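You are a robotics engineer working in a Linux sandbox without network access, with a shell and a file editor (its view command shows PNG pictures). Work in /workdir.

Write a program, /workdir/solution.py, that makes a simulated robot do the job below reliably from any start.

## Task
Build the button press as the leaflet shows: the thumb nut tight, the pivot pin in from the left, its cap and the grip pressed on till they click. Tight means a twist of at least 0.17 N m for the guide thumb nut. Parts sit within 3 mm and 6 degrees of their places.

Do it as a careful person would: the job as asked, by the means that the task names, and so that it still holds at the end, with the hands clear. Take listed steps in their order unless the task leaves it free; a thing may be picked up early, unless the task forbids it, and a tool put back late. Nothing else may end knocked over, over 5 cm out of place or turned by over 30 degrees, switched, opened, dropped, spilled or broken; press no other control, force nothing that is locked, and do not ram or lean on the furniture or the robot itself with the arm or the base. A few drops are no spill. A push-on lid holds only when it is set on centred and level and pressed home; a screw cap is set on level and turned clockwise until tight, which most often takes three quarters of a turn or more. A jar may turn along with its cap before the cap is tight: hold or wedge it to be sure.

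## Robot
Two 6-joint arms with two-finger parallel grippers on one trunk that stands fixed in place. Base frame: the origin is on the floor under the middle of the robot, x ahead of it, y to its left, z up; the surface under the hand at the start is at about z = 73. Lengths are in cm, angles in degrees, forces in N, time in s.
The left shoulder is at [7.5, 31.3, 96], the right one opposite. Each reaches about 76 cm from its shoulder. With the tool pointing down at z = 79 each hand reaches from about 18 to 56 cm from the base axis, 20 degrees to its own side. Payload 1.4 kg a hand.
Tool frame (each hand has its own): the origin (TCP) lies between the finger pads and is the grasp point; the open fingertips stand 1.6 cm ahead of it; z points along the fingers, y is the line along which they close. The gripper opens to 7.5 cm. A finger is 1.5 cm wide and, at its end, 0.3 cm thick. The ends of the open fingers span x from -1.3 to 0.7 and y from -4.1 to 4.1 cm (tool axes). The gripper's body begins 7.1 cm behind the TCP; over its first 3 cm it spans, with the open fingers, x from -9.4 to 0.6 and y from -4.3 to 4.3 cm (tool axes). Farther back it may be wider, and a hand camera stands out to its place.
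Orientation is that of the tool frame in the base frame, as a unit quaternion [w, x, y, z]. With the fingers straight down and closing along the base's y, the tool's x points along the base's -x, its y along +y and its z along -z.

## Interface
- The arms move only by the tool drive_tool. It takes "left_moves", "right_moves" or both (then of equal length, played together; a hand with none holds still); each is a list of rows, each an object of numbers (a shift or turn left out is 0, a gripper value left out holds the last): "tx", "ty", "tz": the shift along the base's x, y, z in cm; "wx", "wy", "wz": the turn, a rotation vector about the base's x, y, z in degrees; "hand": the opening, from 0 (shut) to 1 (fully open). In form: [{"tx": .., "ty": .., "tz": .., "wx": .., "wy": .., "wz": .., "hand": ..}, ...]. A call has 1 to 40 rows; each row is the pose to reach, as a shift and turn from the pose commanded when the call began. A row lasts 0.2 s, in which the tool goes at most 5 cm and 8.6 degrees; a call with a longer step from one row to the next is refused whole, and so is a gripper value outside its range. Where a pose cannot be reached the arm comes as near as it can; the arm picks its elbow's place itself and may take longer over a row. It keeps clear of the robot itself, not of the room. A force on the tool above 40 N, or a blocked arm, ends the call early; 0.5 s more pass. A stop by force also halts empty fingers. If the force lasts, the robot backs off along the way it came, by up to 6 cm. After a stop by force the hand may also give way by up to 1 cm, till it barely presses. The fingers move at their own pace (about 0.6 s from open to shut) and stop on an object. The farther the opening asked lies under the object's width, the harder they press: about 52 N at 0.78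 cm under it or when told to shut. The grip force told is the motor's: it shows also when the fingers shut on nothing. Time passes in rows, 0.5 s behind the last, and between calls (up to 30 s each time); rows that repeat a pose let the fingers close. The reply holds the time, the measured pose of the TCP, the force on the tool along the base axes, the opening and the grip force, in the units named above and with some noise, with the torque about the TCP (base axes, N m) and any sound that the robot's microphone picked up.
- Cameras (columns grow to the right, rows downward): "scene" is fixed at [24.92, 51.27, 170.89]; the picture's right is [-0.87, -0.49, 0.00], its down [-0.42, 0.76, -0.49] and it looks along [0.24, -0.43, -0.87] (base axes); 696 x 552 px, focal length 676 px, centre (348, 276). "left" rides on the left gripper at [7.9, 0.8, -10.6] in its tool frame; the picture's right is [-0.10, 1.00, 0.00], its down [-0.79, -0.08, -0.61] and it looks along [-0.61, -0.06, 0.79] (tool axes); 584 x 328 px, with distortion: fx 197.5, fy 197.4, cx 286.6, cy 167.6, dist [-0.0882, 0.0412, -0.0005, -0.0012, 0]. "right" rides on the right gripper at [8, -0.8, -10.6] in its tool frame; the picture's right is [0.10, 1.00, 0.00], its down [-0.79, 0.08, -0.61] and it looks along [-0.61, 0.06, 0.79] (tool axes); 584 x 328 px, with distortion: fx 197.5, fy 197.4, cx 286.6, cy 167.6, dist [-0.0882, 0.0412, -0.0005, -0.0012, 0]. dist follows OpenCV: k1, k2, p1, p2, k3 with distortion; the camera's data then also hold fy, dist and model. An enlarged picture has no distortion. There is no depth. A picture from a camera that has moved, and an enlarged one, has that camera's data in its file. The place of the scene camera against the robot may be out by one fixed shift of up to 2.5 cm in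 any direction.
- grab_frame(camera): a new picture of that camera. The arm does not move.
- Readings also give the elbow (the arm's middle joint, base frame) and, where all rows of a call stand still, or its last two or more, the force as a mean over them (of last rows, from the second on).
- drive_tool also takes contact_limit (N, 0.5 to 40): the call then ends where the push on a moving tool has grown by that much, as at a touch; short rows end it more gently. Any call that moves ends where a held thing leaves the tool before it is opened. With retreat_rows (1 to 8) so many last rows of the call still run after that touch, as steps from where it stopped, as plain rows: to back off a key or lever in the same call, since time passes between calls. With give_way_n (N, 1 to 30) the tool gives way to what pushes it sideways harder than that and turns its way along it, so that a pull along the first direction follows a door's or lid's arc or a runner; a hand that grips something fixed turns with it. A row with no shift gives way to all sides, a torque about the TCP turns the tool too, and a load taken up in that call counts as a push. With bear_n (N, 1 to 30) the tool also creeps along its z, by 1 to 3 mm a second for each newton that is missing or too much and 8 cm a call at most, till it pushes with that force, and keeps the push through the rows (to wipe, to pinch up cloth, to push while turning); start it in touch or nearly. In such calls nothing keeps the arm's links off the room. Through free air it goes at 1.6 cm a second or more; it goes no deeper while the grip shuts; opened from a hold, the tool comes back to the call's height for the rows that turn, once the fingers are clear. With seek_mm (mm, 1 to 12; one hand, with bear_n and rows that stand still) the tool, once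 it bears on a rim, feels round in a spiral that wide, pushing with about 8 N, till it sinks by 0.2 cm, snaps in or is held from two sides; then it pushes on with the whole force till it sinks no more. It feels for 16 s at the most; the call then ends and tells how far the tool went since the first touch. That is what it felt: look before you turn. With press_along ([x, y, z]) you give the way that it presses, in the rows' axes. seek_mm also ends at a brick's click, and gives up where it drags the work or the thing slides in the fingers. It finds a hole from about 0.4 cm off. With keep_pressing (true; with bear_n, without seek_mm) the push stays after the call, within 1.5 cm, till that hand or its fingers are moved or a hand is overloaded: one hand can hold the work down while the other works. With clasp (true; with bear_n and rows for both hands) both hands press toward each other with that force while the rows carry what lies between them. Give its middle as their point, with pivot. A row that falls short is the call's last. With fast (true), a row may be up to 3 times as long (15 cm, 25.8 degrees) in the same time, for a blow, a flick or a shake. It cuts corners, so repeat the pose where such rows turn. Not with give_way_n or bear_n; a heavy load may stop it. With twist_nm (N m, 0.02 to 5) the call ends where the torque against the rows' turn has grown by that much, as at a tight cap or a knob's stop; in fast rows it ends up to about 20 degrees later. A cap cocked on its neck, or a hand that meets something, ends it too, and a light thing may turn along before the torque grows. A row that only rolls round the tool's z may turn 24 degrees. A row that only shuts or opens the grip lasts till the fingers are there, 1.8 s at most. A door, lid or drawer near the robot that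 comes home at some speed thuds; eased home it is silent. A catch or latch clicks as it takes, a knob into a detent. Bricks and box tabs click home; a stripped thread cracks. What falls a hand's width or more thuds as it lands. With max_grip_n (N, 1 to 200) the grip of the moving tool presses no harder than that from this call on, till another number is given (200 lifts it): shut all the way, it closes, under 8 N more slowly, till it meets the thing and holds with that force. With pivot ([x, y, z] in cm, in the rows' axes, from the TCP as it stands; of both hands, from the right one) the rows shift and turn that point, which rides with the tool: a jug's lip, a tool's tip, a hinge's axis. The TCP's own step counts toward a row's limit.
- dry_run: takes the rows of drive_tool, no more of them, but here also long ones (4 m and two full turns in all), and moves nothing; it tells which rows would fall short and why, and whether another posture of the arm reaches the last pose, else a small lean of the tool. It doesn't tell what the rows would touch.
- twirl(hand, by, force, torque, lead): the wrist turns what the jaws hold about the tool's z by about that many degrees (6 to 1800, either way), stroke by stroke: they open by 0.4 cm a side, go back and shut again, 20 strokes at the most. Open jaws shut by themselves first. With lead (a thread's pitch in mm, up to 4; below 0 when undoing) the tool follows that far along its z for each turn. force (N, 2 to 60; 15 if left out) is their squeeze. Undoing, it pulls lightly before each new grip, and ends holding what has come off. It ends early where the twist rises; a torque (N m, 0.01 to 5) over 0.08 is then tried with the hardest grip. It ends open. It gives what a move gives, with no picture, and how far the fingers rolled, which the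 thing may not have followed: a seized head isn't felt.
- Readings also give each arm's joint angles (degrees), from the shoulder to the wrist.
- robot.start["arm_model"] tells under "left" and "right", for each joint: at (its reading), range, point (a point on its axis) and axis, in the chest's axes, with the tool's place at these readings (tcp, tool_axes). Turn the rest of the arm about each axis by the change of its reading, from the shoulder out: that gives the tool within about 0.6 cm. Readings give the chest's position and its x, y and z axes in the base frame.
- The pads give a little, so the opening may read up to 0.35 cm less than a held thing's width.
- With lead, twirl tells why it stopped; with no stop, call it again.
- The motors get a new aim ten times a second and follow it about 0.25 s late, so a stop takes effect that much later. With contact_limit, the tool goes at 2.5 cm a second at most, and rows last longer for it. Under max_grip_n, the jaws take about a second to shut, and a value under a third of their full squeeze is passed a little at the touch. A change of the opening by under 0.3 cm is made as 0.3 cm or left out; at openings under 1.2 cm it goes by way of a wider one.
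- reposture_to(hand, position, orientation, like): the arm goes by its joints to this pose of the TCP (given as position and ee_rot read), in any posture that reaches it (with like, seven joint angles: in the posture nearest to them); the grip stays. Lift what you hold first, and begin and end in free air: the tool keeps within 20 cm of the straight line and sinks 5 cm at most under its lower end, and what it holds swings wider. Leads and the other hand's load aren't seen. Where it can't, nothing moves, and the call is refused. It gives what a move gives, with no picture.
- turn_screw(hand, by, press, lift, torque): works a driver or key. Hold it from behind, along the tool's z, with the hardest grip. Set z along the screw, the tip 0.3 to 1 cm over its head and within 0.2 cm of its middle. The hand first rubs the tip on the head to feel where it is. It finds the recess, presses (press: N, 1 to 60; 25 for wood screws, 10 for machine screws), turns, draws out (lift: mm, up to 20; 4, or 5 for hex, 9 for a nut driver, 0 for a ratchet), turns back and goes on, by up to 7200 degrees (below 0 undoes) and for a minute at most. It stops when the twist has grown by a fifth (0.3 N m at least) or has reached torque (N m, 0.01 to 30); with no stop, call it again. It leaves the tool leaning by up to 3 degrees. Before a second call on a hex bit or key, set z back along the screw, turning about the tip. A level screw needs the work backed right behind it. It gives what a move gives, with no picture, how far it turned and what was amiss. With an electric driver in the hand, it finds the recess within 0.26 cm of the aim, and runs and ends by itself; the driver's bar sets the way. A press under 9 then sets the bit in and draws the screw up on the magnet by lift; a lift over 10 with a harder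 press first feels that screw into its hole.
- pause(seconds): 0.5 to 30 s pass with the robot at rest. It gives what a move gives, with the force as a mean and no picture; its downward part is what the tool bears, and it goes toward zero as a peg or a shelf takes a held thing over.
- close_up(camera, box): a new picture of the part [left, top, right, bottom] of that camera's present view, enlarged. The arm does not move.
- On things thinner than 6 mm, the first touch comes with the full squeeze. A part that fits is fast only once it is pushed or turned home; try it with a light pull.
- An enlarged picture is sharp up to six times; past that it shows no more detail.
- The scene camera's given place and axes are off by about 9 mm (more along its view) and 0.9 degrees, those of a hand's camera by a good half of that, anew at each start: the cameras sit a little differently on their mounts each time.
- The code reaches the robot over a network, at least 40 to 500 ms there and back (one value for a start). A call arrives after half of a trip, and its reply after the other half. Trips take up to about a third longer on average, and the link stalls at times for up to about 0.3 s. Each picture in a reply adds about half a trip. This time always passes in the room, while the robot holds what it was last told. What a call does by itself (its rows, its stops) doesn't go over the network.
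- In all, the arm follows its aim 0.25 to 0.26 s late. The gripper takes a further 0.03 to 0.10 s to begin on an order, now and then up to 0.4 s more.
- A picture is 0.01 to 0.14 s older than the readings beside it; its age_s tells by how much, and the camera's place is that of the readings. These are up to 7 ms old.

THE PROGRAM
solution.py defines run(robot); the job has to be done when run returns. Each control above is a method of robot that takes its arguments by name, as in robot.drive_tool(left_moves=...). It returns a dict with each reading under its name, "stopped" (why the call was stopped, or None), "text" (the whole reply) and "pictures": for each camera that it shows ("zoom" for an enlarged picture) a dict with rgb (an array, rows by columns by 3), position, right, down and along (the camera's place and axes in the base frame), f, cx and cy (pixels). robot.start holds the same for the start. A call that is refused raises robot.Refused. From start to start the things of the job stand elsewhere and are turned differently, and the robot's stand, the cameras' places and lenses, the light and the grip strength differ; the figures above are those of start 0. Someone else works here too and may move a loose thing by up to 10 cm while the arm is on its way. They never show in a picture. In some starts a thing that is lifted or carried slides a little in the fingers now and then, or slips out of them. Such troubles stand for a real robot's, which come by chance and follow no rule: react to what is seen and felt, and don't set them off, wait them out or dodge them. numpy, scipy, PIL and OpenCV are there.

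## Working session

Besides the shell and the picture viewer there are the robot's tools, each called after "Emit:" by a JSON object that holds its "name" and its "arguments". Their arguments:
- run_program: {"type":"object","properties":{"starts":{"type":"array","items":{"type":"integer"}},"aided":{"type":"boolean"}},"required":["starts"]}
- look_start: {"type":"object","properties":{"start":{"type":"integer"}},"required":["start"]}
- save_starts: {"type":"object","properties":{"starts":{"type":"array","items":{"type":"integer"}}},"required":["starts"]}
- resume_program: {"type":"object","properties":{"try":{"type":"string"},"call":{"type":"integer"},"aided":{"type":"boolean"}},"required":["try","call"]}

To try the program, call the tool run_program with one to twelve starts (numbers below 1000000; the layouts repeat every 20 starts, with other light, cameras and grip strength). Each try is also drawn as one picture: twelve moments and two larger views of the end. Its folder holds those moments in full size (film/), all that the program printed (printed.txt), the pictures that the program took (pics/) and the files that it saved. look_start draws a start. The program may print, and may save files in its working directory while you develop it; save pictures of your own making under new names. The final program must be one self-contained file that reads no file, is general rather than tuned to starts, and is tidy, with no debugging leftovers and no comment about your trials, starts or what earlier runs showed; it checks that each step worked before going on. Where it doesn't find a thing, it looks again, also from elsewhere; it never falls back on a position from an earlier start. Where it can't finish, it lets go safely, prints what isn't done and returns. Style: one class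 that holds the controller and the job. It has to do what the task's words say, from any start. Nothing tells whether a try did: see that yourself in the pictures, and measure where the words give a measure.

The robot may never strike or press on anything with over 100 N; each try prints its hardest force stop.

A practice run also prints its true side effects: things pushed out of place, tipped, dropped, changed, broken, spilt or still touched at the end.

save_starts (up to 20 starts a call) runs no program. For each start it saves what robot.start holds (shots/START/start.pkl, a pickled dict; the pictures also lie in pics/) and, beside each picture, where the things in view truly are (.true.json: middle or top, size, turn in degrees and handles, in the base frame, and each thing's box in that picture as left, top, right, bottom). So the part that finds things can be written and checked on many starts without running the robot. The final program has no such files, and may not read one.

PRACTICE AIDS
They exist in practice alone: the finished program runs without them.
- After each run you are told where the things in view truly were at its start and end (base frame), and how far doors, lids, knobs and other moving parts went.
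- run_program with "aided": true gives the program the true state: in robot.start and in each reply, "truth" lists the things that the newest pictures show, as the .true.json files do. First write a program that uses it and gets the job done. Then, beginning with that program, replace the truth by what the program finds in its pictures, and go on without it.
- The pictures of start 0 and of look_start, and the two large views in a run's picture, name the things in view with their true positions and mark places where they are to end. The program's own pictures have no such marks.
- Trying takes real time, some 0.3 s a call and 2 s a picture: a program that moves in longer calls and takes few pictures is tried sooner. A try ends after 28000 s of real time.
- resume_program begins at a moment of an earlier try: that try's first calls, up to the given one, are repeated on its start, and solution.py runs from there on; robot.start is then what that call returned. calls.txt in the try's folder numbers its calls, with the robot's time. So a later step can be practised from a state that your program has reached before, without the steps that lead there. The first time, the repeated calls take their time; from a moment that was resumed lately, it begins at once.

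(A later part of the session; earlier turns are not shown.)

```bash
cd /workdir; cat src/e_find.py
```

```text
    # ------------------------------------------------------------ finding things

    def overviews(self, near=None):
        """Whole views of the table: the scene camera's first, then the hands' of what has been seen the least."""
        area = WORK_AREA + Z
        unseen = np.ones(len(area)) if near is None else np.exp(-nearest(area, near) / 12)
        view = self.look('scene')
        for _ in range(8):
            yield view
            solids = self.cover(view['name'], [*self.loose, *([] if view['name'] == 'scene' else ['arms'])])['solids']
            unseen = unseen * np.where(self.open_to(view, area, solids), .03, 1)
            solids, choices = self.cover('scene', [*self.loose, *self.seated, 'arms'])['solids'], []
            for point in self.random.choice(area, 14, p=unseen / unseen.sum()):
                hand = 'left' if point[1] > self.random.normal() * 12 else 'right'
                for q in self.viewpoints(hand, point, (28, 42), 300, ['arm'])[:6]:
                    guess = dict(self.lens_of(hand), camera=forward(hand, q) @ self.mount(hand))
                    choices.append((unseen @ self.open_to(guess, area, solids), hand, q))
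            if choices:
                _, hand, q = max(choices, key=lambda choice: choice[0])
                self.clear_of(hand, q)
                self.travel(hand, q, FULL_GAP)
                view = self.look(hand)

    def lens_of(self, name):
        lens = self.lens[name]
        return dict(name=name, f=lens['f'], centre=np.array([lens['cx'], lens['cy']]), size=np.array(lens['rgb'].shape[1::-1]))

    @staticmethod
    def open_to(view, points, solids):
        """Which points a view shows well."""
        eye = view['camera'][:3, 3]
        good = in_view(view, points, 25) & (np.linalg.norm(points - eye, axis=1) < view['f'] / 4.2)
        if view['name'] in SIDE:
            good &= project(view, points)[:, 1] < .62 * view['size'][1]
        good[good] = ~hidden(points[good], eye, solids, 1.5)
        return good

    def patches(self, view, tint, height):
        """The middles of the largest patches of a tint that a view shows, taken to be that high over the table."""
        mask = cv2.morphologyEx(np.uint8(tints(view['rgb'], view['white'])[tint]), cv2.MORPH_OPEN, np.ones((5, 5)))
        _, _, stats, middles = cv2.connectedComponentsWithStats(mask)
        points = on_level(view, middles[1 + np.argsort(-stats[1:, 4])], self.level() + height)
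        return points[on_table(points)]

    def spot_frame(self, view):
        """The frame's pose as a view shows it and a closer view of it, or None."""
        view = self.covered(view, 'frame', *self.seated)
        for centre in self.patches(view, 'green', 9)[:2]:
            poses = pose(turn(2, np.arange(0, 360, 8)), centre - 9 * Z) @ shift(-1.5, -5.5, 0)
            match = search(FRAME_SHAPE, poses, view, 5, trust_of(1, 1, .1, .5, .5, 6), (0, 4, 8), True, tries=8)
            near = self.covered(self.look(view['name'], apply(match.pose, (1, 4, 10)), 18), 'frame', *self.seated)
            match = search(FRAME_SHAPE, [match.pose], near, 1, trust_of(1, 1, .3, 1, 1, 4), (0, 4, 8), True, 3)
            if match.score > LIKELY and match.count > 200:
                return match.pose, near

    def find_frame(self):
        for view in self.overviews():
            T, near = self.spot_frame(view) or (None, None)
            if T is None:
                continue
            if self.frame_anchor is None:
                self.frame_anchor = pose(turn(2, heading(T[:3, 0])), [*T[:2, 3], TABLE])
            else:
                self.unsettle_frame(2, 5, T)
            if self.see_frame(near, 2.):
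                return
        raise Trouble('the frame is nowhere to be seen')

    def fixtures_in(self, view):
        """The large things beyond the work that a view shows, such as the leaflet's stand, as tall boxes."""
        xs, ys = np.arange(58., 96), np.arange(-84., 84)
        grid = np.stack([*np.meshgrid(xs, ys), np.full((len(ys), len(xs)), self.level())], -1)
        busy = cv2.remap(clutter(view, .5 * scale_of(view)), np.float32(project(view, grid)), None, cv2.INTER_LINEAR) > BUSY
        busy &= ~hidden(grid.reshape(-1, 3), view['camera'][:3, 3], self.cover(view['name'])['solids'], 2.).reshape(busy.shape)
        busy = cv2.morphologyEx(np.uint8(busy), cv2.MORPH_CLOSE, np.ones((3, 3)))
        _, labels, stats, _ = cv2.connectedComponentsWithStats(cv2.morphologyEx(busy, cv2.MORPH_OPEN, np.ones((4, 4))))
        strips = ((stats[:, 4] > 140)[labels] & (labels > 0)).reshape(-1, 6, len(xs)).any(1)
        fronts = grey_opening(np.where(strips.any(1), xs[strips.argmax(1)], 120), 3)
        return [box_of((x - 1, 130), (y - 1.5, y + 6.5), (TABLE, TABLE + 27)) for x, y in zip(fronts, ys[::6]) if x < 120]

    def see_surroundings(self):
        """Finds the table's front edge and the large things on it."""
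        view, edge = self.covered(self.look('scene')), join(wire([(0, -60, 0), (0, 45, 0)], 1.))
        lines = [fit(edge, shift(x, 0, self.level()), view, trust_of(1, .01, .01, .01, .01, 1), (3, 2, 1)) for x in range(18, 33)]
        self.front = max([18] + [line.pose[0, 3] for line in lines if line.score > .4])
        self.fixtures = self.fixtures_in(view)

    def hints(self, view, near):
        """Points at which a view shows something small that is not known yet: the plainest first, or the nearest to some points."""
        view, scale = self.covered(view, *([] if near is None else ['frame'])), scale_of(view)
        busy = clutter(view, .7 * scale)
        peaks = np.argwhere((busy == cv2.dilate(busy, np.ones((int(2.5 * scale) | 1,) * 2))) & (busy > BUSY))
        points = on_level(view, peaks[:, ::-1], self.level() + 1)
        depth = -distance(points, self.fixtures_in(view))
        rank = -busy[tuple(peaks.T)] if near is None else nearest(points, near) / 100
        order = np.argsort((depth > 0) + rank)
        sharp = np.linalg.norm(points - view['camera'][:3, 3], axis=1) < view['f'] / 3.6
        points = points[order][(on_table(points, 0 if near is None else 6) & (depth < 7) & sharp & (points[:, 0] > self.front))[order]]
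        return points[~hidden(points, view['camera'][:3, 3], view['cover']['solids'], .5)]

    def ground(self, view, point):
        """The height of what a thing rests on where a view shows the point."""
        for x, y, (_, top) in (ARM, PLATE, WOOD):
            local = apply(inverse(self.frame()), on_level(view, project(view, point), self.level() + top + 1))
            if x[0] < local[0] < x[1] and y[0] < local[1] < y[1]:
                return self.level() + top
        return self.level()

    def match_at(self, name, view, point, rests):
        """The worth and the pose of the best match of a part that rests in one of these ways where a view shows the point."""
        part, middle, fits = PARTS[name], middle_of(name), []
        for rest in rests:
            centre = on_level(view, project(view, point), apply(rest, middle)[2])
            yaws = [0] if is_round(name, rest) else np.arange(0, 180 if name == 'block' else 360, 12 - size_of(name) // 3)
            poses = shift(centre * [1, 1, 0]) @ pose(turn(2, yaws)) @ rest
            trust = level_trust(rest, 1, .01 if len(yaws) == 1 else 8)
            match = search(part.shape, poses, view, .5 * size_of(name) + 1, trust, middle, True, 3, 3 if len(yaws) == 1 else 6)
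            matches = [match] + [search(part.shape, [swung(match.pose, core_of(name).mean(0), half + a) for a in (0, -4, 4)], view,
                                        1.5, trust, middle, True) for half in (0, 180) if len(yaws) > 1 and match.score > .3]
            fits += [(self.worth(name, match, view) * self.credit(name, match, view), levelled(rest, match.pose)) for match in matches]
        return max(fits, key=lambda found: found[0])

    def credit(self, name, match, view):
        """How far a new match is believed: less if much of it is hidden, if it stands in a pattern or borrows the frame's edges."""
        part, T = PARTS[name], match.pose
        if match.score < .3:
            return 0.
        whole = len(outline(part.shape, T, dict(view, cover=NOTHING), -999))
        if name in IN_BLOCK and T[2, 2] > .9:
            return min(1, 2 * match.count / whole)
        crowd = crowding(view, apply(T, corners_of(part.boxes)), self.level())
        borrowed = shared_edges(view, part.shape, T, FRAME_SHAPE, self.frame())
        return min(1, 1.25 * match.count / whole) * min(1, 1.15 - 2.5 * crowd) * min(1, 1.1 - borrowed)

    def worth(self, name, match, view):
        """A match's score: less if its colour is wrong or it sticks in the frame, more for the coil, which never fits closely."""
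        core = apply(match.pose, core_of(name))
        tint = max(tint_share(view, core, TINT.get(name, 'grey')), .5 * tint_share(view, core, 'grey') * (name == 'cap'))
        inside = distance(apply(match.pose, [box.pose[:3, 3] for box in PARTS[name].boxes] + [(0, -15, 1)] * (name == 'lever')),
                          boxes_at(self.frame(), FRAME_BOXES)).min() < 0
        return match.score * min(1, tint / .6, match.count / 40, 1 - .5 * inside) * (1.25 if name == 'spring' else 1)

    def identify(self, camera, points, rests, on_frame=False):
        """Looks closely at points and takes note of the things there; rests tells how each that is sought may rest."""
        eye, found = self.camera(camera)[:3, 3], []
        for point in points:
            sure = {name: T for name, (worth, T) in self.sort_out(found).items() if worth > SURE}
            if len(sure) == len(rests):
                break
            if any(hidden(point[None], eye, moved(T, PARTS[name].shape)['solids'], .6)[0] for name, T in sure.items()):
                continue
            near = self.covered(self.look(camera, point, 12 if {'lever', 'block'} & set(rests) - set(sure) else 8))
            column, row = project(near, point).astype(int)
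            reach = int(3.5 * near['f'] / np.linalg.norm(point - eye))
            shown = tints(near['rgb'][max(row - reach, 0):row + reach, max(column - reach, 0):column + reach], near['white'])
            ground = shift(0, 0, self.ground(near, point) if on_frame else self.level())
            found += [(*self.match_at(name, near, point, ground @ rests[name]), name) for name in rests
                      if shown[TINT.get(name, 'grey')].sum() > .02 * reach ** 2]
        for name, (worth, self.loose[name]) in self.sort_out(found).items():
            if name != 'block' and (on_frame or camera in SIDE or worth < .55):
                self.unsure.append(name)
                self.faint.add(name)

    def sort_out(self, found):
        """Of matches (worth, pose, name), the best likely one of each thing such that no two overlap."""
        chosen, taken = {}, [box for name, T in self.loose.items() if name != 'block' for box in boxes_at(T, PARTS[name].boxes)]
        for worth, T, name in sorted(found, key=lambda entry: -entry[0] * size_of(entry[2]) ** .15):
            refuted = any(other == name and np.linalg.norm(point - T[:3, 3]) < 1.5 for other, point in self.refuted)
            if worth > LIKELY and name not in chosen and not refuted and T[0, 3] > self.front and distance(apply(T, core_of(name)), taken).min() > .1:
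                chosen[name] = worth, T
                taken += boxes_at(T, PARTS[name].boxes)
        return chosen

    def missing(self):
        known = [*self.loose, *self.seated, *(name for name, _ in self.held.values())]
        return [name for name in PARTS if name not in known]

    def whereabouts(self, any_way):
        """Where the missing things were last seen, if they may lie in any way."""
        return [self.last_seen.get(name, WORK_AREA.mean(0)) for name in self.missing()] if any_way else None

    def seek(self, view, near=None):
        """Takes note of the missing things that a view shows: as they are laid out, or lying in any way near some points."""
        camera, eye = view['name'], view['camera'][:3, 3]
        if 'block' in self.missing():
            points = self.patches(view, 'yellow', 2)
            points = points[~hidden(points, eye, self.cover(camera)['solids'], .5)]
            self.identify(camera, points[:5], dict(block=RESTS['block'][:1]))
        standing = {name: [shift(0, 0, rise)] for name, rise in IN_BLOCK.items() if name in self.missing()}
        if standing and 'block' in self.loose:
            holes = apply(self.loose['block'], BLOCK_HOLES)
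            self.identify(camera, holes[in_view(view, holes)], standing)
        rests = {name: RESTS[name][:1 if near is None else None] for name in self.missing()
                 if name != 'block' and (near is not None or name not in IN_BLOCK)}
        if rests:
            self.identify(camera, self.hints(view, near)[:20 + 3 * len(rests)], rests, near is not None)

    def shows(self, view, name):
        """Whether a loose thing's place is open to a view."""
        points = apply(self.loose[name], core_of(name))
        points = points[points[:, 2] >= np.median(points[:, 2])]
        solids = self.cover(view['name'], [name, 'block', *IN_BLOCK])['solids']
        return (in_view(view, points, 10) & ~hidden(points, view['camera'][:3, 3], solids, .8)).mean() > .8

    def glance(self, view):
        """Checks the loose things that a view shows, and forgets those that are gone."""
        for name in [name for name in self.loose if self.shows(view, name)]:
            T = self.loose[name]
            seen = self.see_loose(name, T, self.look(view['name'], apply(T, middle_of(name)), 3 + .6 * size_of(name)), 1.5)
            if seen is not None:
                self.loose[name] = levelled(T, seen)
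            elif name not in self.faint:
                self.forget(name)

    def forget(self, name):
        """Takes note that a thing is not where it was."""
        self.last_seen[name] = apply(self.place_of(name), middle_of(name))
        self.held = {hand: load for hand, load in self.held.items() if load[0] != name}
        self.fast.discard(name)
        self.focus_on(None)
        for places in (self.loose, self.seated):
            places.pop(name, None)

    def refute(self, name):
        """Takes note that what looked like a part is something else."""
        self.refuted.append((name, self.loose.pop(name)[:3, 3]))

    def check_frame(self):
        """Makes sure of the frame's place, and finds it anew if it has been moved."""
        if not self.see_frame(self.look('scene', apply(self.frame(), (1, 4, 10)), 18), 2.):
            self.find_frame()

    def survey(self):
        """Makes sure of the places of the frame and of all loose things."""
        self.park_both()
        self.check_frame()
        self.glance(self.look('scene'))
        for any_way in (False, True)[set(self.missing()) <= set(self.last_seen):]:
            for view in self.overviews(self.whereabouts(any_way)) if self.missing() else ():
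                self.seek(view, self.whereabouts(any_way))
                if view['name'] == 'scene' and not any_way and set(self.missing()) & set(ALIKE):
                    self.unsure += [name for name in ALIKE if name in self.loose and name not in self.unsure]
                while self.unsure:
                    self.inspect_loose(self.unsure.pop(), any_way)
                if not self.missing():
                    break
        self.refuted = []
        if self.missing():
            raise Trouble(f'the {self.missing()[0]} is nowhere to be seen')

    def view_from_near(self, point, marks, without=()):
        """Puts a hand where its camera sees a point, and most marks, obliquely from near; returns the hand."""
        solids, choices = self.cover('scene', [*without, 'arms'])['solids'], []
        for distances, hand in product(((17, 32), (30, 48)), SIDE):
            for q in self.viewpoints(hand, point, distances, 700, ['arm'])[:50] if len(choices) < 20 or distances[0] < 20 else ():
                eye = (forward(hand, q) @ self.mount(hand))[:3, 3]
                cost = 4 * hidden(marks, eye, solids, .4).mean() + abs(angle(eye - point, Z) - 50) / 50 + np.linalg.norm(eye - point) / 20
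                choices.append((cost + np.abs(q - self.joints(hand)).max() / 200 + self.random.random() / 5, hand, q))
        if not choices:
            raise Trouble('there is no room to look from near')
        _, hand, q = min(choices, key=lambda choice: choice[0])
        self.clear_of(hand, q)
        self.travel(hand, q, FULL_GAP)
        return hand

    def inspect_loose(self, name, any_way):
        """Makes sure from near that a part is there, that it is not a missing one of like size, and which way up it lies."""
        T = self.loose[name]
        point = apply(T, middle_of(name))
        try:
            hand = self.view_from_near(point, apply(T, core_of(name))[-32:], [name, 'block'])
        except Trouble:
            return self.refute(name)
        view = self.covered(self.look(hand, point, 3.5 + .6 * size_of(name)), name)
        ground = shift(0, 0, self.ground(view, point))
        rests = {other: list(ground @ RESTS[other][:None if any_way else 1]) for other in ALIKE
                 if other in self.missing() and name in ALIKE}
        as_found = [shift(point * [-1, -1, 0]) @ T] * (not any_way or name in IN_BLOCK)
        rests[name] = as_found + list(ground @ RESTS[name]) * any_way
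        worth, seen, best = max(((*self.match_at(other, view, point, rests[other]), other) for other in rests), key=lambda found: found[0])
        if worth < LIKELY or best != name:
            self.refute(name)
        if worth > LIKELY:
            self.loose[best] = seen
```

```bash
cd /workdir; sed -n 248,270p src/f_parts.py; sed -n 1,330p src/d_core.py
```

```text
        self.carry(hand, shift(0, 0, 1.5) @ place)
        self.see_held(hand)
        tools = shift(np.outer([1.1, .7, .4, .1, -.1, -.3, -.3, -.3], Z)) @ place @ inverse(self.in_hand(hand))
        self.push(hand, tools, (0, 0, 0), np.outer([0, 0, 0, .5, 1, 1.5, 2, 2], -Z))
        self.loose[name] = levelled(place, self.let_go(hand))
        self.faint.discard(name)
        self.slide(hand, self.tool(hand) @ shift(0, 0, -3), .8)

    def leaning_places(self, hand, name, grasp):
        """Where a hand can lean a part on the table so that it settles as nearly as may be the way it was laid out.

        Returns the degrees that will still be missing, and the place."""
        leans = np.array(list(product(range(-60, 61, 15), range(-40, 51, 10))))
        turns = turn(0, leans[:, 0]) @ tool_axes(0, leans[:, 1]) @ grasp[:3, :3].T
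        ups = settled(name, turns[:, 2])
        missing = angle(np.abs(ups) if name == 'lever' else ups, RESTS[name][0][2, :3])
        width = width_of(name, grasp)
        points = np.r_[corners_of(PARTS[name].boxes), apply(grasp, hand_balls(hand, width)[:8, :3])]
        for i in np.argsort(missing + angle(turns[:, 2], ups) / 2 + np.linalg.norm(leans, axis=1) / 4)[:25]:
            rest = pose(turns[i], -(points @ turns[i, 2]).min() * Z)
            places, free = self.spots(name, pose(turn(2, [0, 180])) @ rest)
            q, spare = self.reach(hand, places @ grasp)
            worth = np.minimum(spare, 15) + 2 * free - nearest(places[:, :3, 3], [HANDY * [1, SIDE[hand], 1]]) / 2 - 99 * (spare < 4)
# ---------------------------------------------------------------- the controller and the job

# What the pictures teach, in blocks of six numbers: each arm's joint offsets, backlash, passing play,
# camera mount and the place of its load, then the places of the scene camera, the frame and the part in focus.
BLOCKS = {name: slice(6 * i, 6 * i + 6) for i, name in enumerate(
    [f'{hand} {kind}' for hand in SIDE for kind in ('joints', 'backlash', 'play', 'mount', 'load')] + ['scene', 'frame', 'focus'])}
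PLAY = .13
ARM_DOUBT = [1, 1, 1, 2.5, 2.5, 3] + [.1] * 6 + [PLAY] * 6 + [.4, .4, .4, .5, .5, .5] + [0] * 6
FIRST_DOUBT = np.array(ARM_DOUBT * 2 + [1.5, 1.5, 2, 1, 1, 1] + [5, 5, .2, .1, .1, 10] + [0] * 6)
LOOSE = trust_of(1.5, 1.5, 1.5, 4, 4, 4)


class PressBuilder:
    def __init__(self, robot):
        self.robot = robot
        self.state, self.spread = 0 * FIRST_DOUBT, np.diag(FIRST_DOUBT ** 2)
        self.read, self.gap, self.grip, self.heard = {}, {}, {}, ''
        self.flank = {hand: np.zeros(6) for hand in SIDE}
        self.note(robot.start)
        self.aim = {hand: forward(hand, q) for hand, q in self.read.items()}
        self.lag = {hand: np.array([[-.45, -.9, -.6, -.5, -.55, -.3], [.45, .7, .5, .6, .55, .3]]) for hand in SIDE}
        self.lens = robot.start['pictures']
        self.mounts = {hand: inverse(self.aim[hand]) @ self.told_camera(self.lens[hand]) for hand in SIDE}
        self.white = {name: np.median(lens['rgb'], (0, 1)) for name, lens in self.lens.items()}
        self.frame_anchor, self.front = None, 0.
        self.loose, self.last_seen = {}, {}
        self.seated, self.tried, self.fast, self.faint = {}, set(), set(), set()
        self.held, self.focus = {}, None
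        self.fixtures, self.unsure, self.refuted = [], [], []
        self.failed = {hand: [] for hand in SIDE}
        self.random = np.random.default_rng(0)

    # ------------------------------------------------------------ readings and estimates

    def note(self, reply):
        """Takes in the readings of a reply."""
        self.heard += ''.join(line for line in reply.get('text', '').splitlines() if line.startswith('heard'))
        for hand in SIDE:
            if hand + '_position' in reply:
                R = Rotation.from_quat(np.roll(reply[hand + '_ee_rot'], -1)).as_matrix()
                self.note_pose(hand, pose(R, reply[hand + '_position']))
                self.gap[hand], self.grip[hand] = reply[hand + '_finger_gap'], reply[hand + '_gripper_force']
        return reply

    def note_pose(self, hand, T):
        q = joints_for(hand, T)[0]
        kept = np.exp(-np.maximum(np.abs(q - self.read.get(hand, q)) - .08, 0) / 3)
        play = BLOCKS[hand + ' play']
        self.state[play] *= kept
        self.spread[play] *= kept[:, None]
        self.spread[:, play] *= kept
        self.spread[play, play] += np.diag(PLAY ** 2 * (1 - kept ** 2))
        self.read[hand] = q

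    @staticmethod
    def told_camera(picture):
        axes = np.array([picture['right'], picture['down'], picture['along']]).T
        return pose(Rotation.from_matrix(axes).as_matrix(), picture['position'])

    def note_flanks(self, hand):
        """Works out on which side of its backlash each joint's torque holds it."""
        q = self.read[hand]
        lead = joints_for(hand, self.aim[hand])[0] - q - self.lag[hand].mean(0)
        torque = STIFFNESS * np.radians(lead + give(hand, q, (-3.8, 0, -10), 7.5 * Z)) + [0, 5, 4, 0, 0, 0]
        self.flank[hand] = np.tanh(torque / .25)

    def offsets(self, hand):
        return self.state[BLOCKS[hand + ' joints']]

    def joints(self, hand, state=None):
        """The true joint angles."""
        state = self.state if state is None else state
        offsets, backlash, play = (state[..., BLOCKS[f'{hand} {kind}']] for kind in ('joints', 'backlash', 'play'))
        return self.read[hand] + offsets + play - (.2 + backlash) * self.flank[hand]

    def lead(self, hand):
        """By how much each joint's aim leads it."""
        return joints_for(hand, self.aim[hand])[0] + self.offsets(hand) - self.joints(hand)

    def tool(self, hand):
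        return forward(hand, self.joints(hand))

    def mount(self, hand, state=None):
        return nudge(self.mounts[hand], (self.state if state is None else state)[..., BLOCKS[hand + ' mount']])

    def camera(self, name, state=None):
        state = self.state if state is None else state
        if name == 'scene':
            return nudge(self.told_camera(self.lens[name]), state[..., BLOCKS[name]])
        return forward(name, self.joints(name, state)) @ self.mount(name, state)

    def frame(self, state=None):
        return nudge(self.frame_anchor, (self.state if state is None else state)[..., BLOCKS['frame']])

    def level(self):
        """The table's height."""
        return TABLE if self.frame_anchor is None else self.frame()[2, 3]

    def unsettle_frame(self, cm, degrees, guess=None):
        """Allows for the frame having slid or turned on the table."""
        block = BLOCKS['frame']
        if guess is not None:
            slid = between(self.frame(), guess)
            self.frame_anchor = self.frame() @ pose(turn(2, slid[5]), [slid[0], slid[1], 0])
            self.state[block] = 0
        self.spread[block, block] += np.diag([cm, cm, 0, 0, 0, degrees]) ** 2

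    def work(self, state=None):
        """The frame's pose, shifted as far as the part in focus is off its seat."""
        state = self.state if state is None else state
        seat = PARTS[self.focus].seat if self.focus else np.eye(4)
        return nudge(self.frame(state) @ seat, state[..., BLOCKS['focus']]) @ inverse(seat)

    def focus_on(self, name):
        """Has the pictures correct the place of that seated part from now on, or of none."""
        self.focus, block = name, BLOCKS['focus']
        self.state[block] = self.spread[block] = self.spread[:, block] = 0
        if name:
            self.state[block] = between(PARTS[name].seat, self.seated[name])
            self.unsettle_focus(1)

    def unsettle_focus(self, share):
        if self.focus:
            self.spread[BLOCKS['focus'], BLOCKS['focus']] += np.diag(np.multiply(DRIFT[self.focus], share) ** 2)

    def learn(self, predict, seen, information, floor):
        """Kalman update from a pose seen by a camera; a pose that is too surprising is refused."""
        noise = np.linalg.inv(information + .01 * LOOSE) + floor
        state, steps = self.state.copy(), .01 * np.r_[np.zeros((1, len(self.state))), np.eye(len(self.state))]
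        for _ in range(3):
            errors = between(seen, predict(state + steps))
            J = (errors[1:] - errors[0]).T / .01
            surprise = J @ (state - self.state) - errors[0]
            weight = np.linalg.inv(J @ self.spread @ J.T + noise)
            gain = self.spread @ J.T @ weight
            state = self.state + gain @ surprise
        if surprise @ weight @ surprise > 45:
            return False
        rest = np.eye(len(state)) - gain @ J
        self.state, self.spread = state, rest @ self.spread @ rest.T + gain @ noise @ gain.T
        return True

    def learn_part(self, view, match, place):
        """Kalman update from the match of a small part; place tells its pose for a state."""
        measured = inverse(view['camera']) @ match.pose
        sight = inverse(measured)[:3, 3]
        floor = np.diag([.02, .02, .02, .3, .3, .3]) ** 2
        floor[:3, :3] += np.outer(sight, sight) * .013 ** 2
        floor[3:, 3:] += np.eye(3) - np.outer(unit(sight), unit(sight))
        return self.learn(lambda state: inverse(self.camera(view['name'], state)) @ place(state), measured, match.information, floor)

    def load(self, hand, state=None):
        """The pose of the part in a hand."""
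        state = self.state if state is None else state
        return nudge(self.camera(hand, state) @ self.held[hand][1], state[..., BLOCKS[hand + ' load']])

    def in_hand(self, hand):
        """The held part's pose in tool axes."""
        return inverse(self.tool(hand)) @ self.load(hand)

    def slip(self, hand, cm, degrees):
        """Covariance of a slip of the held part between the fingers."""
        pinch, lever = np.array(PARTS[self.held[hand][0]].hold) + .7 * Z, np.eye(6)
        lever[:3, 3:] = np.radians(np.cross(pinch, np.eye(3))).T
        J = lever @ np.kron(np.eye(2), self.in_hand(hand)[:3, :3].T) * [cm, .25 * cm, cm, .35 * degrees, degrees, .35 * degrees]
        return J @ J.T

    def unsettle_load(self, hand, cm, degrees):
        block = BLOCKS[hand + ' load']
        self.spread[block, block] += self.slip(hand, cm, degrees)

    def note_load(self, hand, name, T):
        """Starts the estimate of a part that the fingers have closed on at T."""
        block, P = BLOCKS[hand + ' load'], inverse(self.tool(hand)) @ T
        self.held[hand] = name, inverse(self.mount(hand)) @ shift(-apply(P, PARTS[name].hold + .55 * Z) * Y) @ P
        self.state[block] = self.spread[block] = self.spread[:, block] = 0
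        self.unsettle_load(hand, .2, 1.5)

    def place_of(self, name):
        """Where a part is now."""
        for hand, (held, _) in self.held.items():
            if held == name:
                return self.load(hand)
        return self.frame() @ self.seated[name] if name in self.seated else self.loose[name]

    # ------------------------------------------------------------ pictures

    def look(self, name, point=None, radius=0.):
        """A view of that camera, enlarged so that it shows about radius cm around the point."""
        lens = self.lens[name]
        size = np.array(lens['rgb'].shape[1::-1])
        middle = half = size / 2
        if point is not None:
            seen = apply(inverse(self.camera(name)), point)
            seen[2] = max(seen[2], 3.)
            ray = seen[:2] / seen[2]
            k1, k2 = lens.get('dist', (0, 0))[:2]
            squared = min(ray @ ray, 2.)
            half = size / 2 * np.clip(2 * lens['f'] * radius / seen[2] / size[1], 1 / 6, 1)
            middle = [lens['cx'], lens['cy']] + lens['f'] * ray * (1 + k1 * squared + k2 * squared ** 2)
            middle = np.clip(middle, half, size - half)
        box = [int(round(edge)) for edge in np.r_[middle - half, middle + half]]
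        picture = self.note(self.robot.close_up(camera=name, box=box))['pictures']['zoom']
        if name in SIDE:
            self.note_pose(name, self.told_camera(picture) @ inverse(self.mounts[name]))
        view = dict(make_view(picture, self.camera(name)), name=name)
        if point is None:
            table = WORK_AREA[in_view(view, WORK_AREA)]
            if len(table) > 100:
                self.white[name] = np.median(view['rgb'][tuple(project(view, table).astype(int).T[::-1])], 0)
        return dict(view, white=self.white[name])

    def cover(self, camera, without=()):
        """What may hide things from a camera."""
        hands = [] if 'arms' in without else SIDE
        shapes = [moved(self.tool(hand), finger_shape(self.gap[hand])) for hand in hands]
        shapes += [shadow_of(self.arm_boxes(hand)[1:]) for hand in hands if hand != camera]
        known = [*self.seated, *self.loose, *(name for name, _ in self.held.values())]
        shapes += [moved(self.place_of(name), PARTS[name].shape) for name in known if name not in without]
        if 'frame' not in without and self.frame_anchor is not None:
            shapes.append(moved(self.frame(), FRAME_SHAPE))
        return join(*shapes)

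    def covered(self, view, *without):
        return dict(view, camera=self.camera(view['name']), cover=self.cover(view['name'], without))

    def see_frame(self, view, reach=0.):
        """Corrects the estimates from the frame's edges in a view; reach is how far off they may be.

        Only a wide view, searched 2 cm or more, is believed when it says that the frame has moved."""
        name, T, view = view['name'], self.frame(), self.covered(view, 'frame')
        matches = [fit(FRAME_SHAPE, T, view, LOOSE, (7, 4, 2, 1)),
                   search(FRAME_SHAPE, [T], view, 1.2, trust_of(.5, .5, .5, .7, .7, .7), (0, 3, 14), cell=3, tries=2)]
        if reach or max(match.score for match in matches) < .4:
            eye = view['camera']
            rolled = [eye @ pose(turn(2, a), 2.3 * step * Z) @ inverse(eye) @ T
                      for a in (0, -2.5, 2.5, -5, 5) for step in np.arange(-(reach // 2), reach // 2 + 1)]
            matches.append(search(FRAME_SHAPE, rolled, view, max(reach, 1.2), LOOSE, (0, 3, 14), cell=3, tries=5))
        match = max(matches, key=lambda match: match.score - .006 * np.linalg.norm(between(T, match.pose)[3:]))
        if match.score < .36 or match.count < 60:
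            return False
        measured = inverse(view['camera']) @ match.pose
        for _ in range(2):
            if self.learn(lambda state: inverse(self.camera(name, state)) @ self.frame(state), measured,
                          match.information, np.diag([.01, .01, .01, .03, .03, .03]) ** 2):
                return True
            if match.score < .45 or reach < 2:
                break
            self.unsettle_frame(.7, 3)
        return False

    def look_at_frame(self, hand, point, radius, reach=0.):
        """Sees the frame around a point with a hand's camera, in a wider view if need be."""
        return self.see_frame(self.look(hand, point, radius), reach) or self.see_frame(self.look(hand, point, 20), 2.)

    def see_focus(self, camera, point, radius, reach=.5):
        """Corrects the place of the part in focus; tells whether it is there, or None if the camera can't see its place."""
        name = self.focus
        part, view = PARTS[name], self.covered(self.look(camera, point, radius), name)
        guesses = self.work() @ part.seat @ pose(turn(2, [0, -1.5, 1.5, -3, 3] if name == 'lever' else [0]))
        if len(outline(part.shape, guesses[0], view)) < 40:
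            return None
        match = search(part.shape, guesses, view, reach, trust_of(*DRIFT[name]), part.hold, tries=4 + len(guesses))
        seen = match.score > .36 and match.count > 25 and self.learn_part(view, match, lambda state: self.work(state) @ part.seat)
        self.seated[name] = nudge(part.seat, self.state[BLOCKS['focus']])
        return seen

    def see_fingers(self, hand):
        """Corrects the hand camera's mount from a view of the fingers."""
        view = self.look(hand, apply(self.tool(hand), (0, 0, -.5)), 3.6)
        guesses = [shift(view['camera'][:3, 2] * depth) @ self.tool(hand) for depth in (0, -.6, .6)]
        match = search(finger_edges(self.gap[hand]), guesses, view, 1.2, trust_of(.5, .5, .5, .6, .6, .6), (0, 0, 0), cell=4)
        return match.score > .6 and self.learn(lambda state: inverse(self.mount(hand, state)), inverse(view['camera']) @ match.pose,
                                                match.information, np.diag([.03, .02, .03, .15, .15, .15]) ** 2)

    # ------------------------------------------------------------ free room

    def arm_boxes(self, hand, q=None):
        q = self.joints(hand) if q is None else q
        side, wide = SIDE[hand], self.gap[hand] / 2
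        boxes = [box_of((-2.5, .7), (-wide - .8, wide + .8), (-1.4, 1.6)), box_of((-6, .7), (-wide - 2, wide + 2), (-4, -1.4)),
                 box_of((-9.4, .7), (-max(4.3, wide + 3.3), max(4.3, wide + 3.3)), (-10.1, -4)), post(3.4, (-21, -10), -4.4),
                 box_of((7.3, 10.1), (.8 * side - 1.4, .8 * side + 1.4), (-13.1, -10.3)), box_of((-1, 8), (-1, 1), (-13, -11.8))]
        knots = arm_balls(hand, q)[[0, 5, 6, 11, 12, 13]]
        return boxes_at(forward(hand, q), boxes) + [bar(*link) for link in zip(knots, knots[1:], (4.5, 6, 5.3, 3.6, 3.6))]

    def obstacles(self, hand, without=()):
        """Boxes around all that this hand must not touch."""
        boxes = [box_of((0, 120), (-120, 120), (50, self.level())), *TRUNK, *self.fixtures]
        if 'frame' not in without and self.frame_anchor is not None:
            boxes += boxes_at(self.frame(), FRAME_BOXES)
        if 'arm' not in without:
            boxes += self.arm_boxes(OTHER[hand])
        for name in [*self.seated, *self.loose]:
            if name not in without:
                boxes += boxes_at(self.place_of(name), PARTS[name].boxes)
        return boxes

    def unknown(self):
        """The room that things not yet found may take."""
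        return [box_of((0, 120), (-120, 120), (50, self.level() + TALLEST))] if self.missing() else []

    def load_balls(self, hand):
        """Balls along the part that a hand holds."""
        if hand not in self.held:
            return np.zeros((0, 5))
        rows = []
        for box in boxes_at(self.in_hand(hand), PARTS[self.held[hand][0]].boxes):
            radius = box.half.min()
            spans = [np.linspace(radius - half, half - radius, 1 + int(2 * half / max(radius, 1)) * (half > radius)) for half in box.half]
            rows += [(*p, radius, .3) for p in apply(box.pose, np.stack(np.meshgrid(*spans), -1).reshape(-1, 3))]
        return np.array(rows)

    def room(self, hand, q, gap, boxes, loaded=False):
        """Spare room at joint angles: as a share of what is ample for close work, and in cm."""
        balls = hand_balls(hand, gap)
        camera = len(balls) - 1
        if loaded:
            balls = np.r_[balls, self.load_balls(hand)]
        links, points = arm_balls(hand, q), apply(forward(hand, q), balls[:, :3])
        spare = distance(np.concatenate([points, links[..., 3:, :]], -2), boxes) - np.r_[balls[:, 3], [LINK_RADIUS] * 11]
        share = (spare / np.r_[balls[:, 4], [1.5] * 11]).min(-1)
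        to_forearm = np.linalg.norm(links[..., 6:12, :] - points[..., camera, None, :], axis=-1).min(-1) - 6
        upper = links[..., 5:6, :] - links[..., :1, :]
        points = points - links[..., :1, :]
        points -= upper * np.clip((points * upper).sum(-1, keepdims=True) / UPPER_ARM ** 2, 0, 1)
        to_upper_arm = (np.linalg.norm(points, axis=-1) - balls[:, 3]).min(-1) - LINK_RADIUS
        return np.min([share, to_forearm, to_upper_arm / 1.5], 0), np.min([spare.min(-1), 7 * to_forearm, to_upper_arm], 0)

    def spare_angle(self, hand, q):
```

```bash
cd /workdir; sed -n 330,640p src/d_core.py
```

```text
    def spare_angle(self, hand, q):
        q = q - self.offsets(hand)
        return np.minimum(np.minimum(q - LOWEST, HIGHEST - q).min(-1), (q[..., 2] - ELBOW_BEND - 18) / 2)

    def reach(self, hand, T):
        """Joint angles for true tool poses, and the degrees that are spare."""
        q, spare = joints_for(hand, T)
        return q, np.where(spare < -10, spare, self.spare_angle(hand, q))

    def way_out(self, hand, q, gap, boxes):
        """A short straight way from close work to free air."""
        T = forward(hand, q)
        share, cm = self.room(hand, q, gap, boxes, True)
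        if cm > 2:
            return q[None]
        back = -T[:3, 2]
        flat = unit(back * [1, 1, 0])
        ways = unit([back, Z, back + Z, flat + .3 * Z, flat, back + .6 * T[:3, 0], back - .6 * T[:3, 0], -X + .3 * Z, -X + Z])
        qs, spare = self.reach(hand, shift(ways[:, None] * np.arange(15)[:, None]) @ T)
        shares, cms = self.room(hand, qs, gap, boxes, True)
        good = np.minimum.accumulate(np.minimum(spare - min(1, spare[0, 0]), shares - min(.1, share - .2)), 1) >= 0
        worth = np.where(good, np.minimum(cms, 2.2) + np.minimum.accumulate(np.minimum(shares, 1), 1) - .03 * np.arange(15), -99)
        way, steps = np.unravel_index(worth.argmax(), worth.shape)
        return qs[way, :steps + 1]

    def route(self, hand, start, goal, gap, boxes):
        """Corners of a way through free air between two postures, found by trees that grow from both ends."""
        ends = np.array([start, goal])
        worlds = [(world, self.room(hand, ends, gap, world, True)[1]) for world in (boxes, self.unknown()) if world]
        margin = 3.

        def inland(qs):
            """How far a load is from where it could fall off the table."""
            x, y = forward(hand, qs)[:, :2, 3].T
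            return np.minimum(x - TABLE_FRONT - 3, 50 - np.abs(y)) * (hand in self.held)

        def advance(a, b):
            """The farthest posture on the straight way from a to b up to which there is room."""
            qs = np.linspace(a, b, 3 + int(np.abs((b - a) * SWEEP).sum() / 3.5))
            for first in range(1, len(qs), 12):
                part = qs[first:first + 12]
                gain = margin ** 2 / 120 * np.abs(part[:, None] - ends).max(2) - .25
                free = np.all([self.room(hand, part, gap, world, True)[1] > np.minimum(margin, (at_ends + gain).min(1))
                               for world, at_ends in worlds], 0) & (inland(part) > min(0, inland(ends).min()) - 1)
                if not free.all():
                    return qs[max(first + free.argmin() - 2, 0)]
            return b

        def straightened(way):
            for last in range(len(way) - 1, 0, -1):
                if last == 1 or advance(way[0], way[last]) is way[last]:
                    return way[:1] + straightened(way[last:])
            return way

        if advance(start, goal) is goal:
            return [start, goal]
        trees = [[start]], [[goal]]
        for attempt in range(700):
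            margin, width = max(3 - attempt / 200, 1.2), min(12 + attempt / 4, 45)
            via = start + self.random.random() * (goal - start) + width * (self.random.normal(size=6) - [0, .5, 0, 0, 0, 0])
            via, ways = np.clip(via, np.maximum(LOWEST + 5, [-100, -90, 36, -90, -90, -120]), np.minimum(HIGHEST - 5, [100] + [180] * 5)), []
            for tree in trees[::(-1) ** attempt]:
                way = min(tree, key=lambda way: np.sum(((way[-1] - via) * SWEEP) ** 2))
                reached = advance(way[-1], via)
                if reached is not via and np.abs(reached - way[-1]).max() < 2:
                    break
                tree.append(way + [reached])
                ways.append(tree[-1])
                via = reached
            if len(ways) == 2 and ways[0][-1] is ways[1][-1]:
                out, back = ways[::(-1) ** attempt]
                way = straightened(out + back[-2::-1])
                way = [q for a, b in zip(way, way[1:]) for q in np.linspace(a, b, 4)[:3]] + [goal]
                return straightened(straightened(way[::-1])[::-1])
        raise Trouble(f'no free way for the {hand} hand')

    # ------------------------------------------------------------ motion

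    def drive(self, aims, gaps=None, **options):
        """Plays aims (for each hand, poses as the motors read them) and gaps as rows; tells whether all were played."""
        count = len(next(iter(aims.values())))
        paths, sources = {hand: [] for hand in aims}, []
        for i in range(count):
            steps = {hand: (paths[hand][-1] if i else self.aim[hand], aims[hand][i]) for hand in aims}
            sizes = np.array([np.linalg.norm(between(*step).reshape(2, 3), axis=1) for step in steps.values()])
            sources += [i] * (1 + int((sizes / [4.8, 8.3]).max()))
            for hand, step in steps.items():
                paths[hand] += list(blend(*step, sources.count(i)))
        for first in range(0, len(sources), 40):
            moves, chunk = {}, slice(first, first + 40)
            for hand, path in paths.items():
                rows, origin = np.array(path[chunk]), self.aim[hand]
                values = np.c_[rows[:, :3, 3] - origin[:3, 3], rotvec(rows[:, :3, :3] @ origin[:3, :3].T)]
                if gaps and hand in gaps:
                    values = np.c_[values, np.clip(np.broadcast_to(gaps[hand], count)[sources[chunk]] / FULL_GAP, 0, 1)]
                moves[hand + '_moves'] = [dict(zip(('tx', 'ty', 'tz', 'wx', 'wy', 'wz', 'hand'), row)) for row in values.tolist()]
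            try:
                reply = self.note(self.robot.drive_tool(**moves, **options))
            except self.robot.Refused as refusal:
                raise Trouble(f'a move was refused: {refusal}') from refusal
            short = 'out of reach' in reply['text']
            for hand, path in paths.items():
                self.aim[hand] = forward(hand, self.read[hand]) if reply['stopped'] or short else path[chunk][-1]
                if short:
                    self.aim_here(hand, reply)
                self.note_flanks(hand)
            if reply['stopped'] or short:
                return False
        return True

    def aim_here(self, hand, reply):
        """Makes the pose that a reply tells of the commanded one."""
        try:
            self.note(self.robot.reposture_to(hand=hand, position=reply[hand + '_position'], orientation=reply[hand + '_ee_rot'],
                                              like=reply[hand + '_joint angles']))
        except self.robot.Refused:
            self.aim[hand] = forward(hand, self.read[hand] + self.lag[hand].mean(0))

    def aims_for(self, hand, qs):
        """Joint aims that lead the joints through qs by as much as their friction holds them back."""
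        at = self.joints(hand) - self.offsets(hand)
        aim = at + self.lag[hand].mean(0)
        aims, ways = [], np.zeros(6)
        for q in qs - self.offsets(hand):
            going = np.abs(q - at) > .06
            ways = np.where(going, np.sign(q - at), ways)
            at = np.where(going, q, at)
            aim = np.where(going, at + np.where(ways > 0, self.lag[hand][1], self.lag[hand][0]), aim)
            aims.append(np.clip(aim, LOWEST, HIGHEST))
        return np.array(aims), ways

    def follow(self, hand, qs, gap=None, free=True, **options):
        """Goes through joint angles, a row each; in free air it learns how far the joints lag."""
        before = self.joints(hand)
        aims, ways = self.aims_for(hand, qs)
        done = self.drive({hand: forward(hand, aims)}, None if gap is None else {hand: gap}, **options)
        if done and free:
            lag, lead = self.lag[hand], self.lead(hand)
            for j in np.flatnonzero(ways):
                edge = int(ways[j] > 0)
                stuck = abs(self.joints(hand)[j] - before[j]) < .12 and len(qs) < 3
                change = np.clip(lead[j] - lag[edge, j], -.6, .6)
                lag[:, j] += change * np.where(np.arange(2) == edge, .5, 0 if stuck else .2)
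                lag[1 - edge, j] = lag[edge, j] - ways[j] * np.clip(lag[1, j] - lag[0, j], .3, 3)
            np.clip(lag, -2.5, 2.5, lag)
        return done

    def paced(self, hand, corners, speed, boxes=()):
        """Rows along a way through joint angles, starting and ending gently, and slower near the boxes."""
        dense = np.vstack([np.linspace(a, b, 30) for a, b in zip(corners, corners[1:])])
        T = forward(hand, dense)
        steps = between(T[:-1], T[1:]).reshape(-1, 2, 3)
        speed = speed * np.clip(self.room(hand, dense[1:], self.gap[hand], boxes, True)[1] / 5, .45, 1)
        length = np.r_[0, np.cumsum((np.linalg.norm(steps, axis=2) / [4.4, 7.6]).max(1) / speed + 1e-9)]
        count = int(np.ceil(length[-1] + 1.2))
        pace = np.minimum(np.minimum(np.arange(count) + 1, count - np.arange(count)) * .4, 1)
        marks = np.cumsum(pace) / pace.sum() * length[-1]
        return np.array([np.interp(marks, length, column) for column in dense.T]).T

    def travel(self, hand, goal, gap=None, without=()):
        """Goes to a posture around all obstacles, and sets the fingers' gap on the way."""
        boxes = self.obstacles(hand, without)
        for _ in range(3):
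            out = self.way_out(hand, self.joints(hand), self.gap[hand], boxes)
            into = self.way_out(hand, goal, self.gap[hand] if gap is None else gap, boxes)[::-1]
            corners = self.route(hand, out[-1], into[0], max(self.gap[hand], gap or 0), boxes)
            first = self.paced(hand, out, .4) if len(out) > 1 else out[:0]
            rest = np.vstack([self.paced(hand, corners, 1., boxes)] + ([self.paced(hand, into, .3)] if len(into) > 1 else []))
            if gap is None or not len(first):
                done = self.follow(hand, np.r_[first, rest], gap)
            else:
                done = self.follow(hand, first) and self.follow(hand, rest, gap)
            if done:
                return
            self.check_load(hand)
        raise Trouble(f'the {hand} hand was stopped on its way')

    def check_load(self, hand):
        if hand in self.held:
            name = self.held[hand][0]
            if self.gap[hand] < max(width_of(name, inverse(self.in_hand(hand))) - .7, .2):
                self.forget(name)
                raise Lost(f'the {name} slipped out of the {hand} hand')

    def slide(self, hand, T, step=.8, gap=None, free=True, **options):
        """Moves the tool straight to a pose."""
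        here = self.tool(hand)
        size = np.linalg.norm(between(here, T).reshape(2, 3), axis=1) / [step, 4 * step]
        return self.follow(hand, joints_for(hand, blend(here, T, 1 + int(size.max())))[0], gap, free, **options)

    def correct(self, hand, T, point, axis=None, within=.06, force=None):
        """One small step that takes a point of the tool to where the pose T has it; False if it is there already.

        Joints stick below a fifth of a degree, so only those with more to do are moved."""
        weight = np.diag([1 / within] * 3 + [1 / .9] * 3)
        if axis is not None:
            weight[:3, :3] -= .6 * np.outer(axis, axis) / within
        q, here = self.joints(hand), self.tool(hand)
        error = weight @ np.r_[apply(T, point) - apply(here, point), rotvec(T[:3, :3] @ here[:3, :3].T)]
        J, choices = weight @ jacobian(hand, q, point), []
        for pattern in range(1, 64):
            used = (pattern >> np.arange(6)) & 1 > 0
            step = np.zeros(6)
            step[used] = np.linalg.lstsq(J[:, used], error, rcond=1e-3)[0]
            if np.abs(step[used]).min() > .17:
                choices.append((np.sum((error - J @ step) ** 2) + .13 ** 2 * np.sum(J[:, used] ** 2), step))
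        if not choices or np.linalg.norm(error.reshape(2, 3), axis=1).max() < 1:
            return False
        q = q + min(choices, key=lambda choice: choice[0])[1]
        if force is None:
            self.follow(hand, q[None])
        else:
            self.push(hand, forward(hand, q), point, [force])
        return True

    def settle(self, hand, T, point=(0, 0, 0), axis=None, within=.06, tries=4):
        """Corrects the tool till a point of it is where the pose T has it; along axis it may be further off."""
        for _ in range(tries):
            if not self.correct(hand, T, point, axis, within):
                break

    def push(self, hand, T, point, forces, torque=(0, 0, 0), **options):
        """Aims at the tool poses T while a point of the tool pushes with the forces, a row each."""
        return self.drive({hand: self.pushing(hand, T, point, forces, torque)}, **options)

    def pushing(self, hand, T, point, forces, torque=(0, 0, 0)):
        qs = np.broadcast_to(joints_for(hand, T)[0], (len(forces), 6))
        leads = [give(hand, q, point, *load) for q, *load in zip(qs, forces, np.broadcast_to(torque, (len(qs), 3)))]
        return forward(hand, np.clip(self.aims_for(hand, qs)[0] + leads, LOWEST, HIGHEST))

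    def trace(self, hand, T, P, keys):
        """Moves the pose P, which rides with the tool, by keys of: rows, shift and turn from T, and force, in the axes of T."""
        keys = np.array([np.r_[0, between(T, self.tool(hand) @ P), 0, 0, 0], *keys], float)
        marks = np.cumsum(keys[:, 0])
        rows = np.array([np.interp(np.arange(1, marks[-1] + 1), marks, column) for column in keys.T[1:]]).T
        self.push(hand, nudge(T, rows[:, :6]) @ inverse(P), P[:3, 3], rows[:, 6:] @ T[:3, :3].T)

    def set_gap(self, hand, gap, **options):
        self.drive({hand: self.aim[hand][None]}, {hand: gap}, **options)

    def gripping(self, hand):
        return self.gap[hand] > .5 and self.grip[hand] > 5

    def park(self, hand):
        """Folds an arm away to its side."""
        folded = np.array([75. * SIDE[hand], -53, 133, 20, 0, 0])
        if np.abs(self.joints(hand) - folded).max() > 8:
            self.travel(hand, folded)

    def park_both(self):
        """Folds both arms away, as far as they get."""
        for hand in [*SIDE] * 2:
            with suppress(Trouble):
                self.park(hand)

    # ------------------------------------------------------------ viewpoints

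    def viewpoints(self, hand, point, distances, count=400, without=()):
        """Postures in free air from which the hand's camera looks at a point."""
        draw = self.random.uniform
        R = tool_axes(heading(point - arm_base(hand)) + draw(-70, 70, count), draw(-5, 75, count), draw(-90, 90, count))
        eye = (pose(R) @ self.mount(hand))[:, :3]
        sight = unit(eye[..., 2] - .25 * eye[..., 1])
        q, spare = self.reach(hand, pose(R, point - sight * draw(*distances, (count, 1)) - eye[..., 3]))
        q = q[spare > 5]
        return q[self.room(hand, q, self.gap[hand], self.obstacles(hand, without) + self.unknown(), True)[1] > 3]

    def calibrate(self, hand, count=5):
        """Learns an arm's errors from views of its fingers and of the frame."""
        centre = apply(self.frame(), (0, 4, 13))
        choices = self.viewpoints(hand, centre, (23, 32), 900)
        choices = choices[forward(hand, choices)[:, 2, 3] > TABLE + 19]
        taken, good, mounted = [], 0, False
        while good < count:
            if len(taken) > 2 * count or not len(choices):
                raise Trouble(f'the {hand} camera does not see the frame')
            near = np.abs(choices - self.joints(hand)).max(1)
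            novel = np.min([np.linalg.norm((choices - q) * [2, 1, 1, 1, 1.3, .8], axis=1) for q in taken], 0) if taken else 0
            taken.append(choices[np.argmax(novel - .5 * near)])
            self.travel(hand, taken[-1], 5.)
            mounted = mounted or self.see_fingers(hand)
            good += self.see_frame(self.look(hand, centre, 13), 5. if good < 2 else 0.)

    def watch(self, hand, point, marks, anew):
        """Puts the free hand where its camera sees a point and some marks near it across this hand's line of sight."""
        helper = OTHER[hand]
        solids, line = self.cover(helper, [self.held[hand][0], self.focus])['solids'], point - self.camera(hand)[:3, 3]
        last = point - self.camera(helper)[:3, 3]

        def worth(q):
            eye = (forward(helper, q) @ self.mount(helper))[:3, 3]
            seen = 1 - hidden(marks, eye, solids).mean() - .5 * (anew and angle(point - eye, last) < 25)
            return 3 * seen + np.sin(np.radians(angle(point - eye, line))) - np.linalg.norm(point - eye) / 30

        here = apply(inverse(self.camera(helper)), point)
        if np.abs(here[:2] / here[2] + [0, .3]).max() < .4 and here[2] > 0 and worth(self.joints(helper)) > 2.9:
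            return
        choices = self.viewpoints(helper, point, (16, 27), 700)
        choices = choices[self.room(helper, choices, self.gap[helper], self.arm_boxes(hand), True)[1] > 4][:60]
        for q in sorted(choices, key=lambda q: np.abs(q - self.joints(helper)).max() / 300 - worth(q))[:1]:
            self.travel(helper, q, 6.)
```

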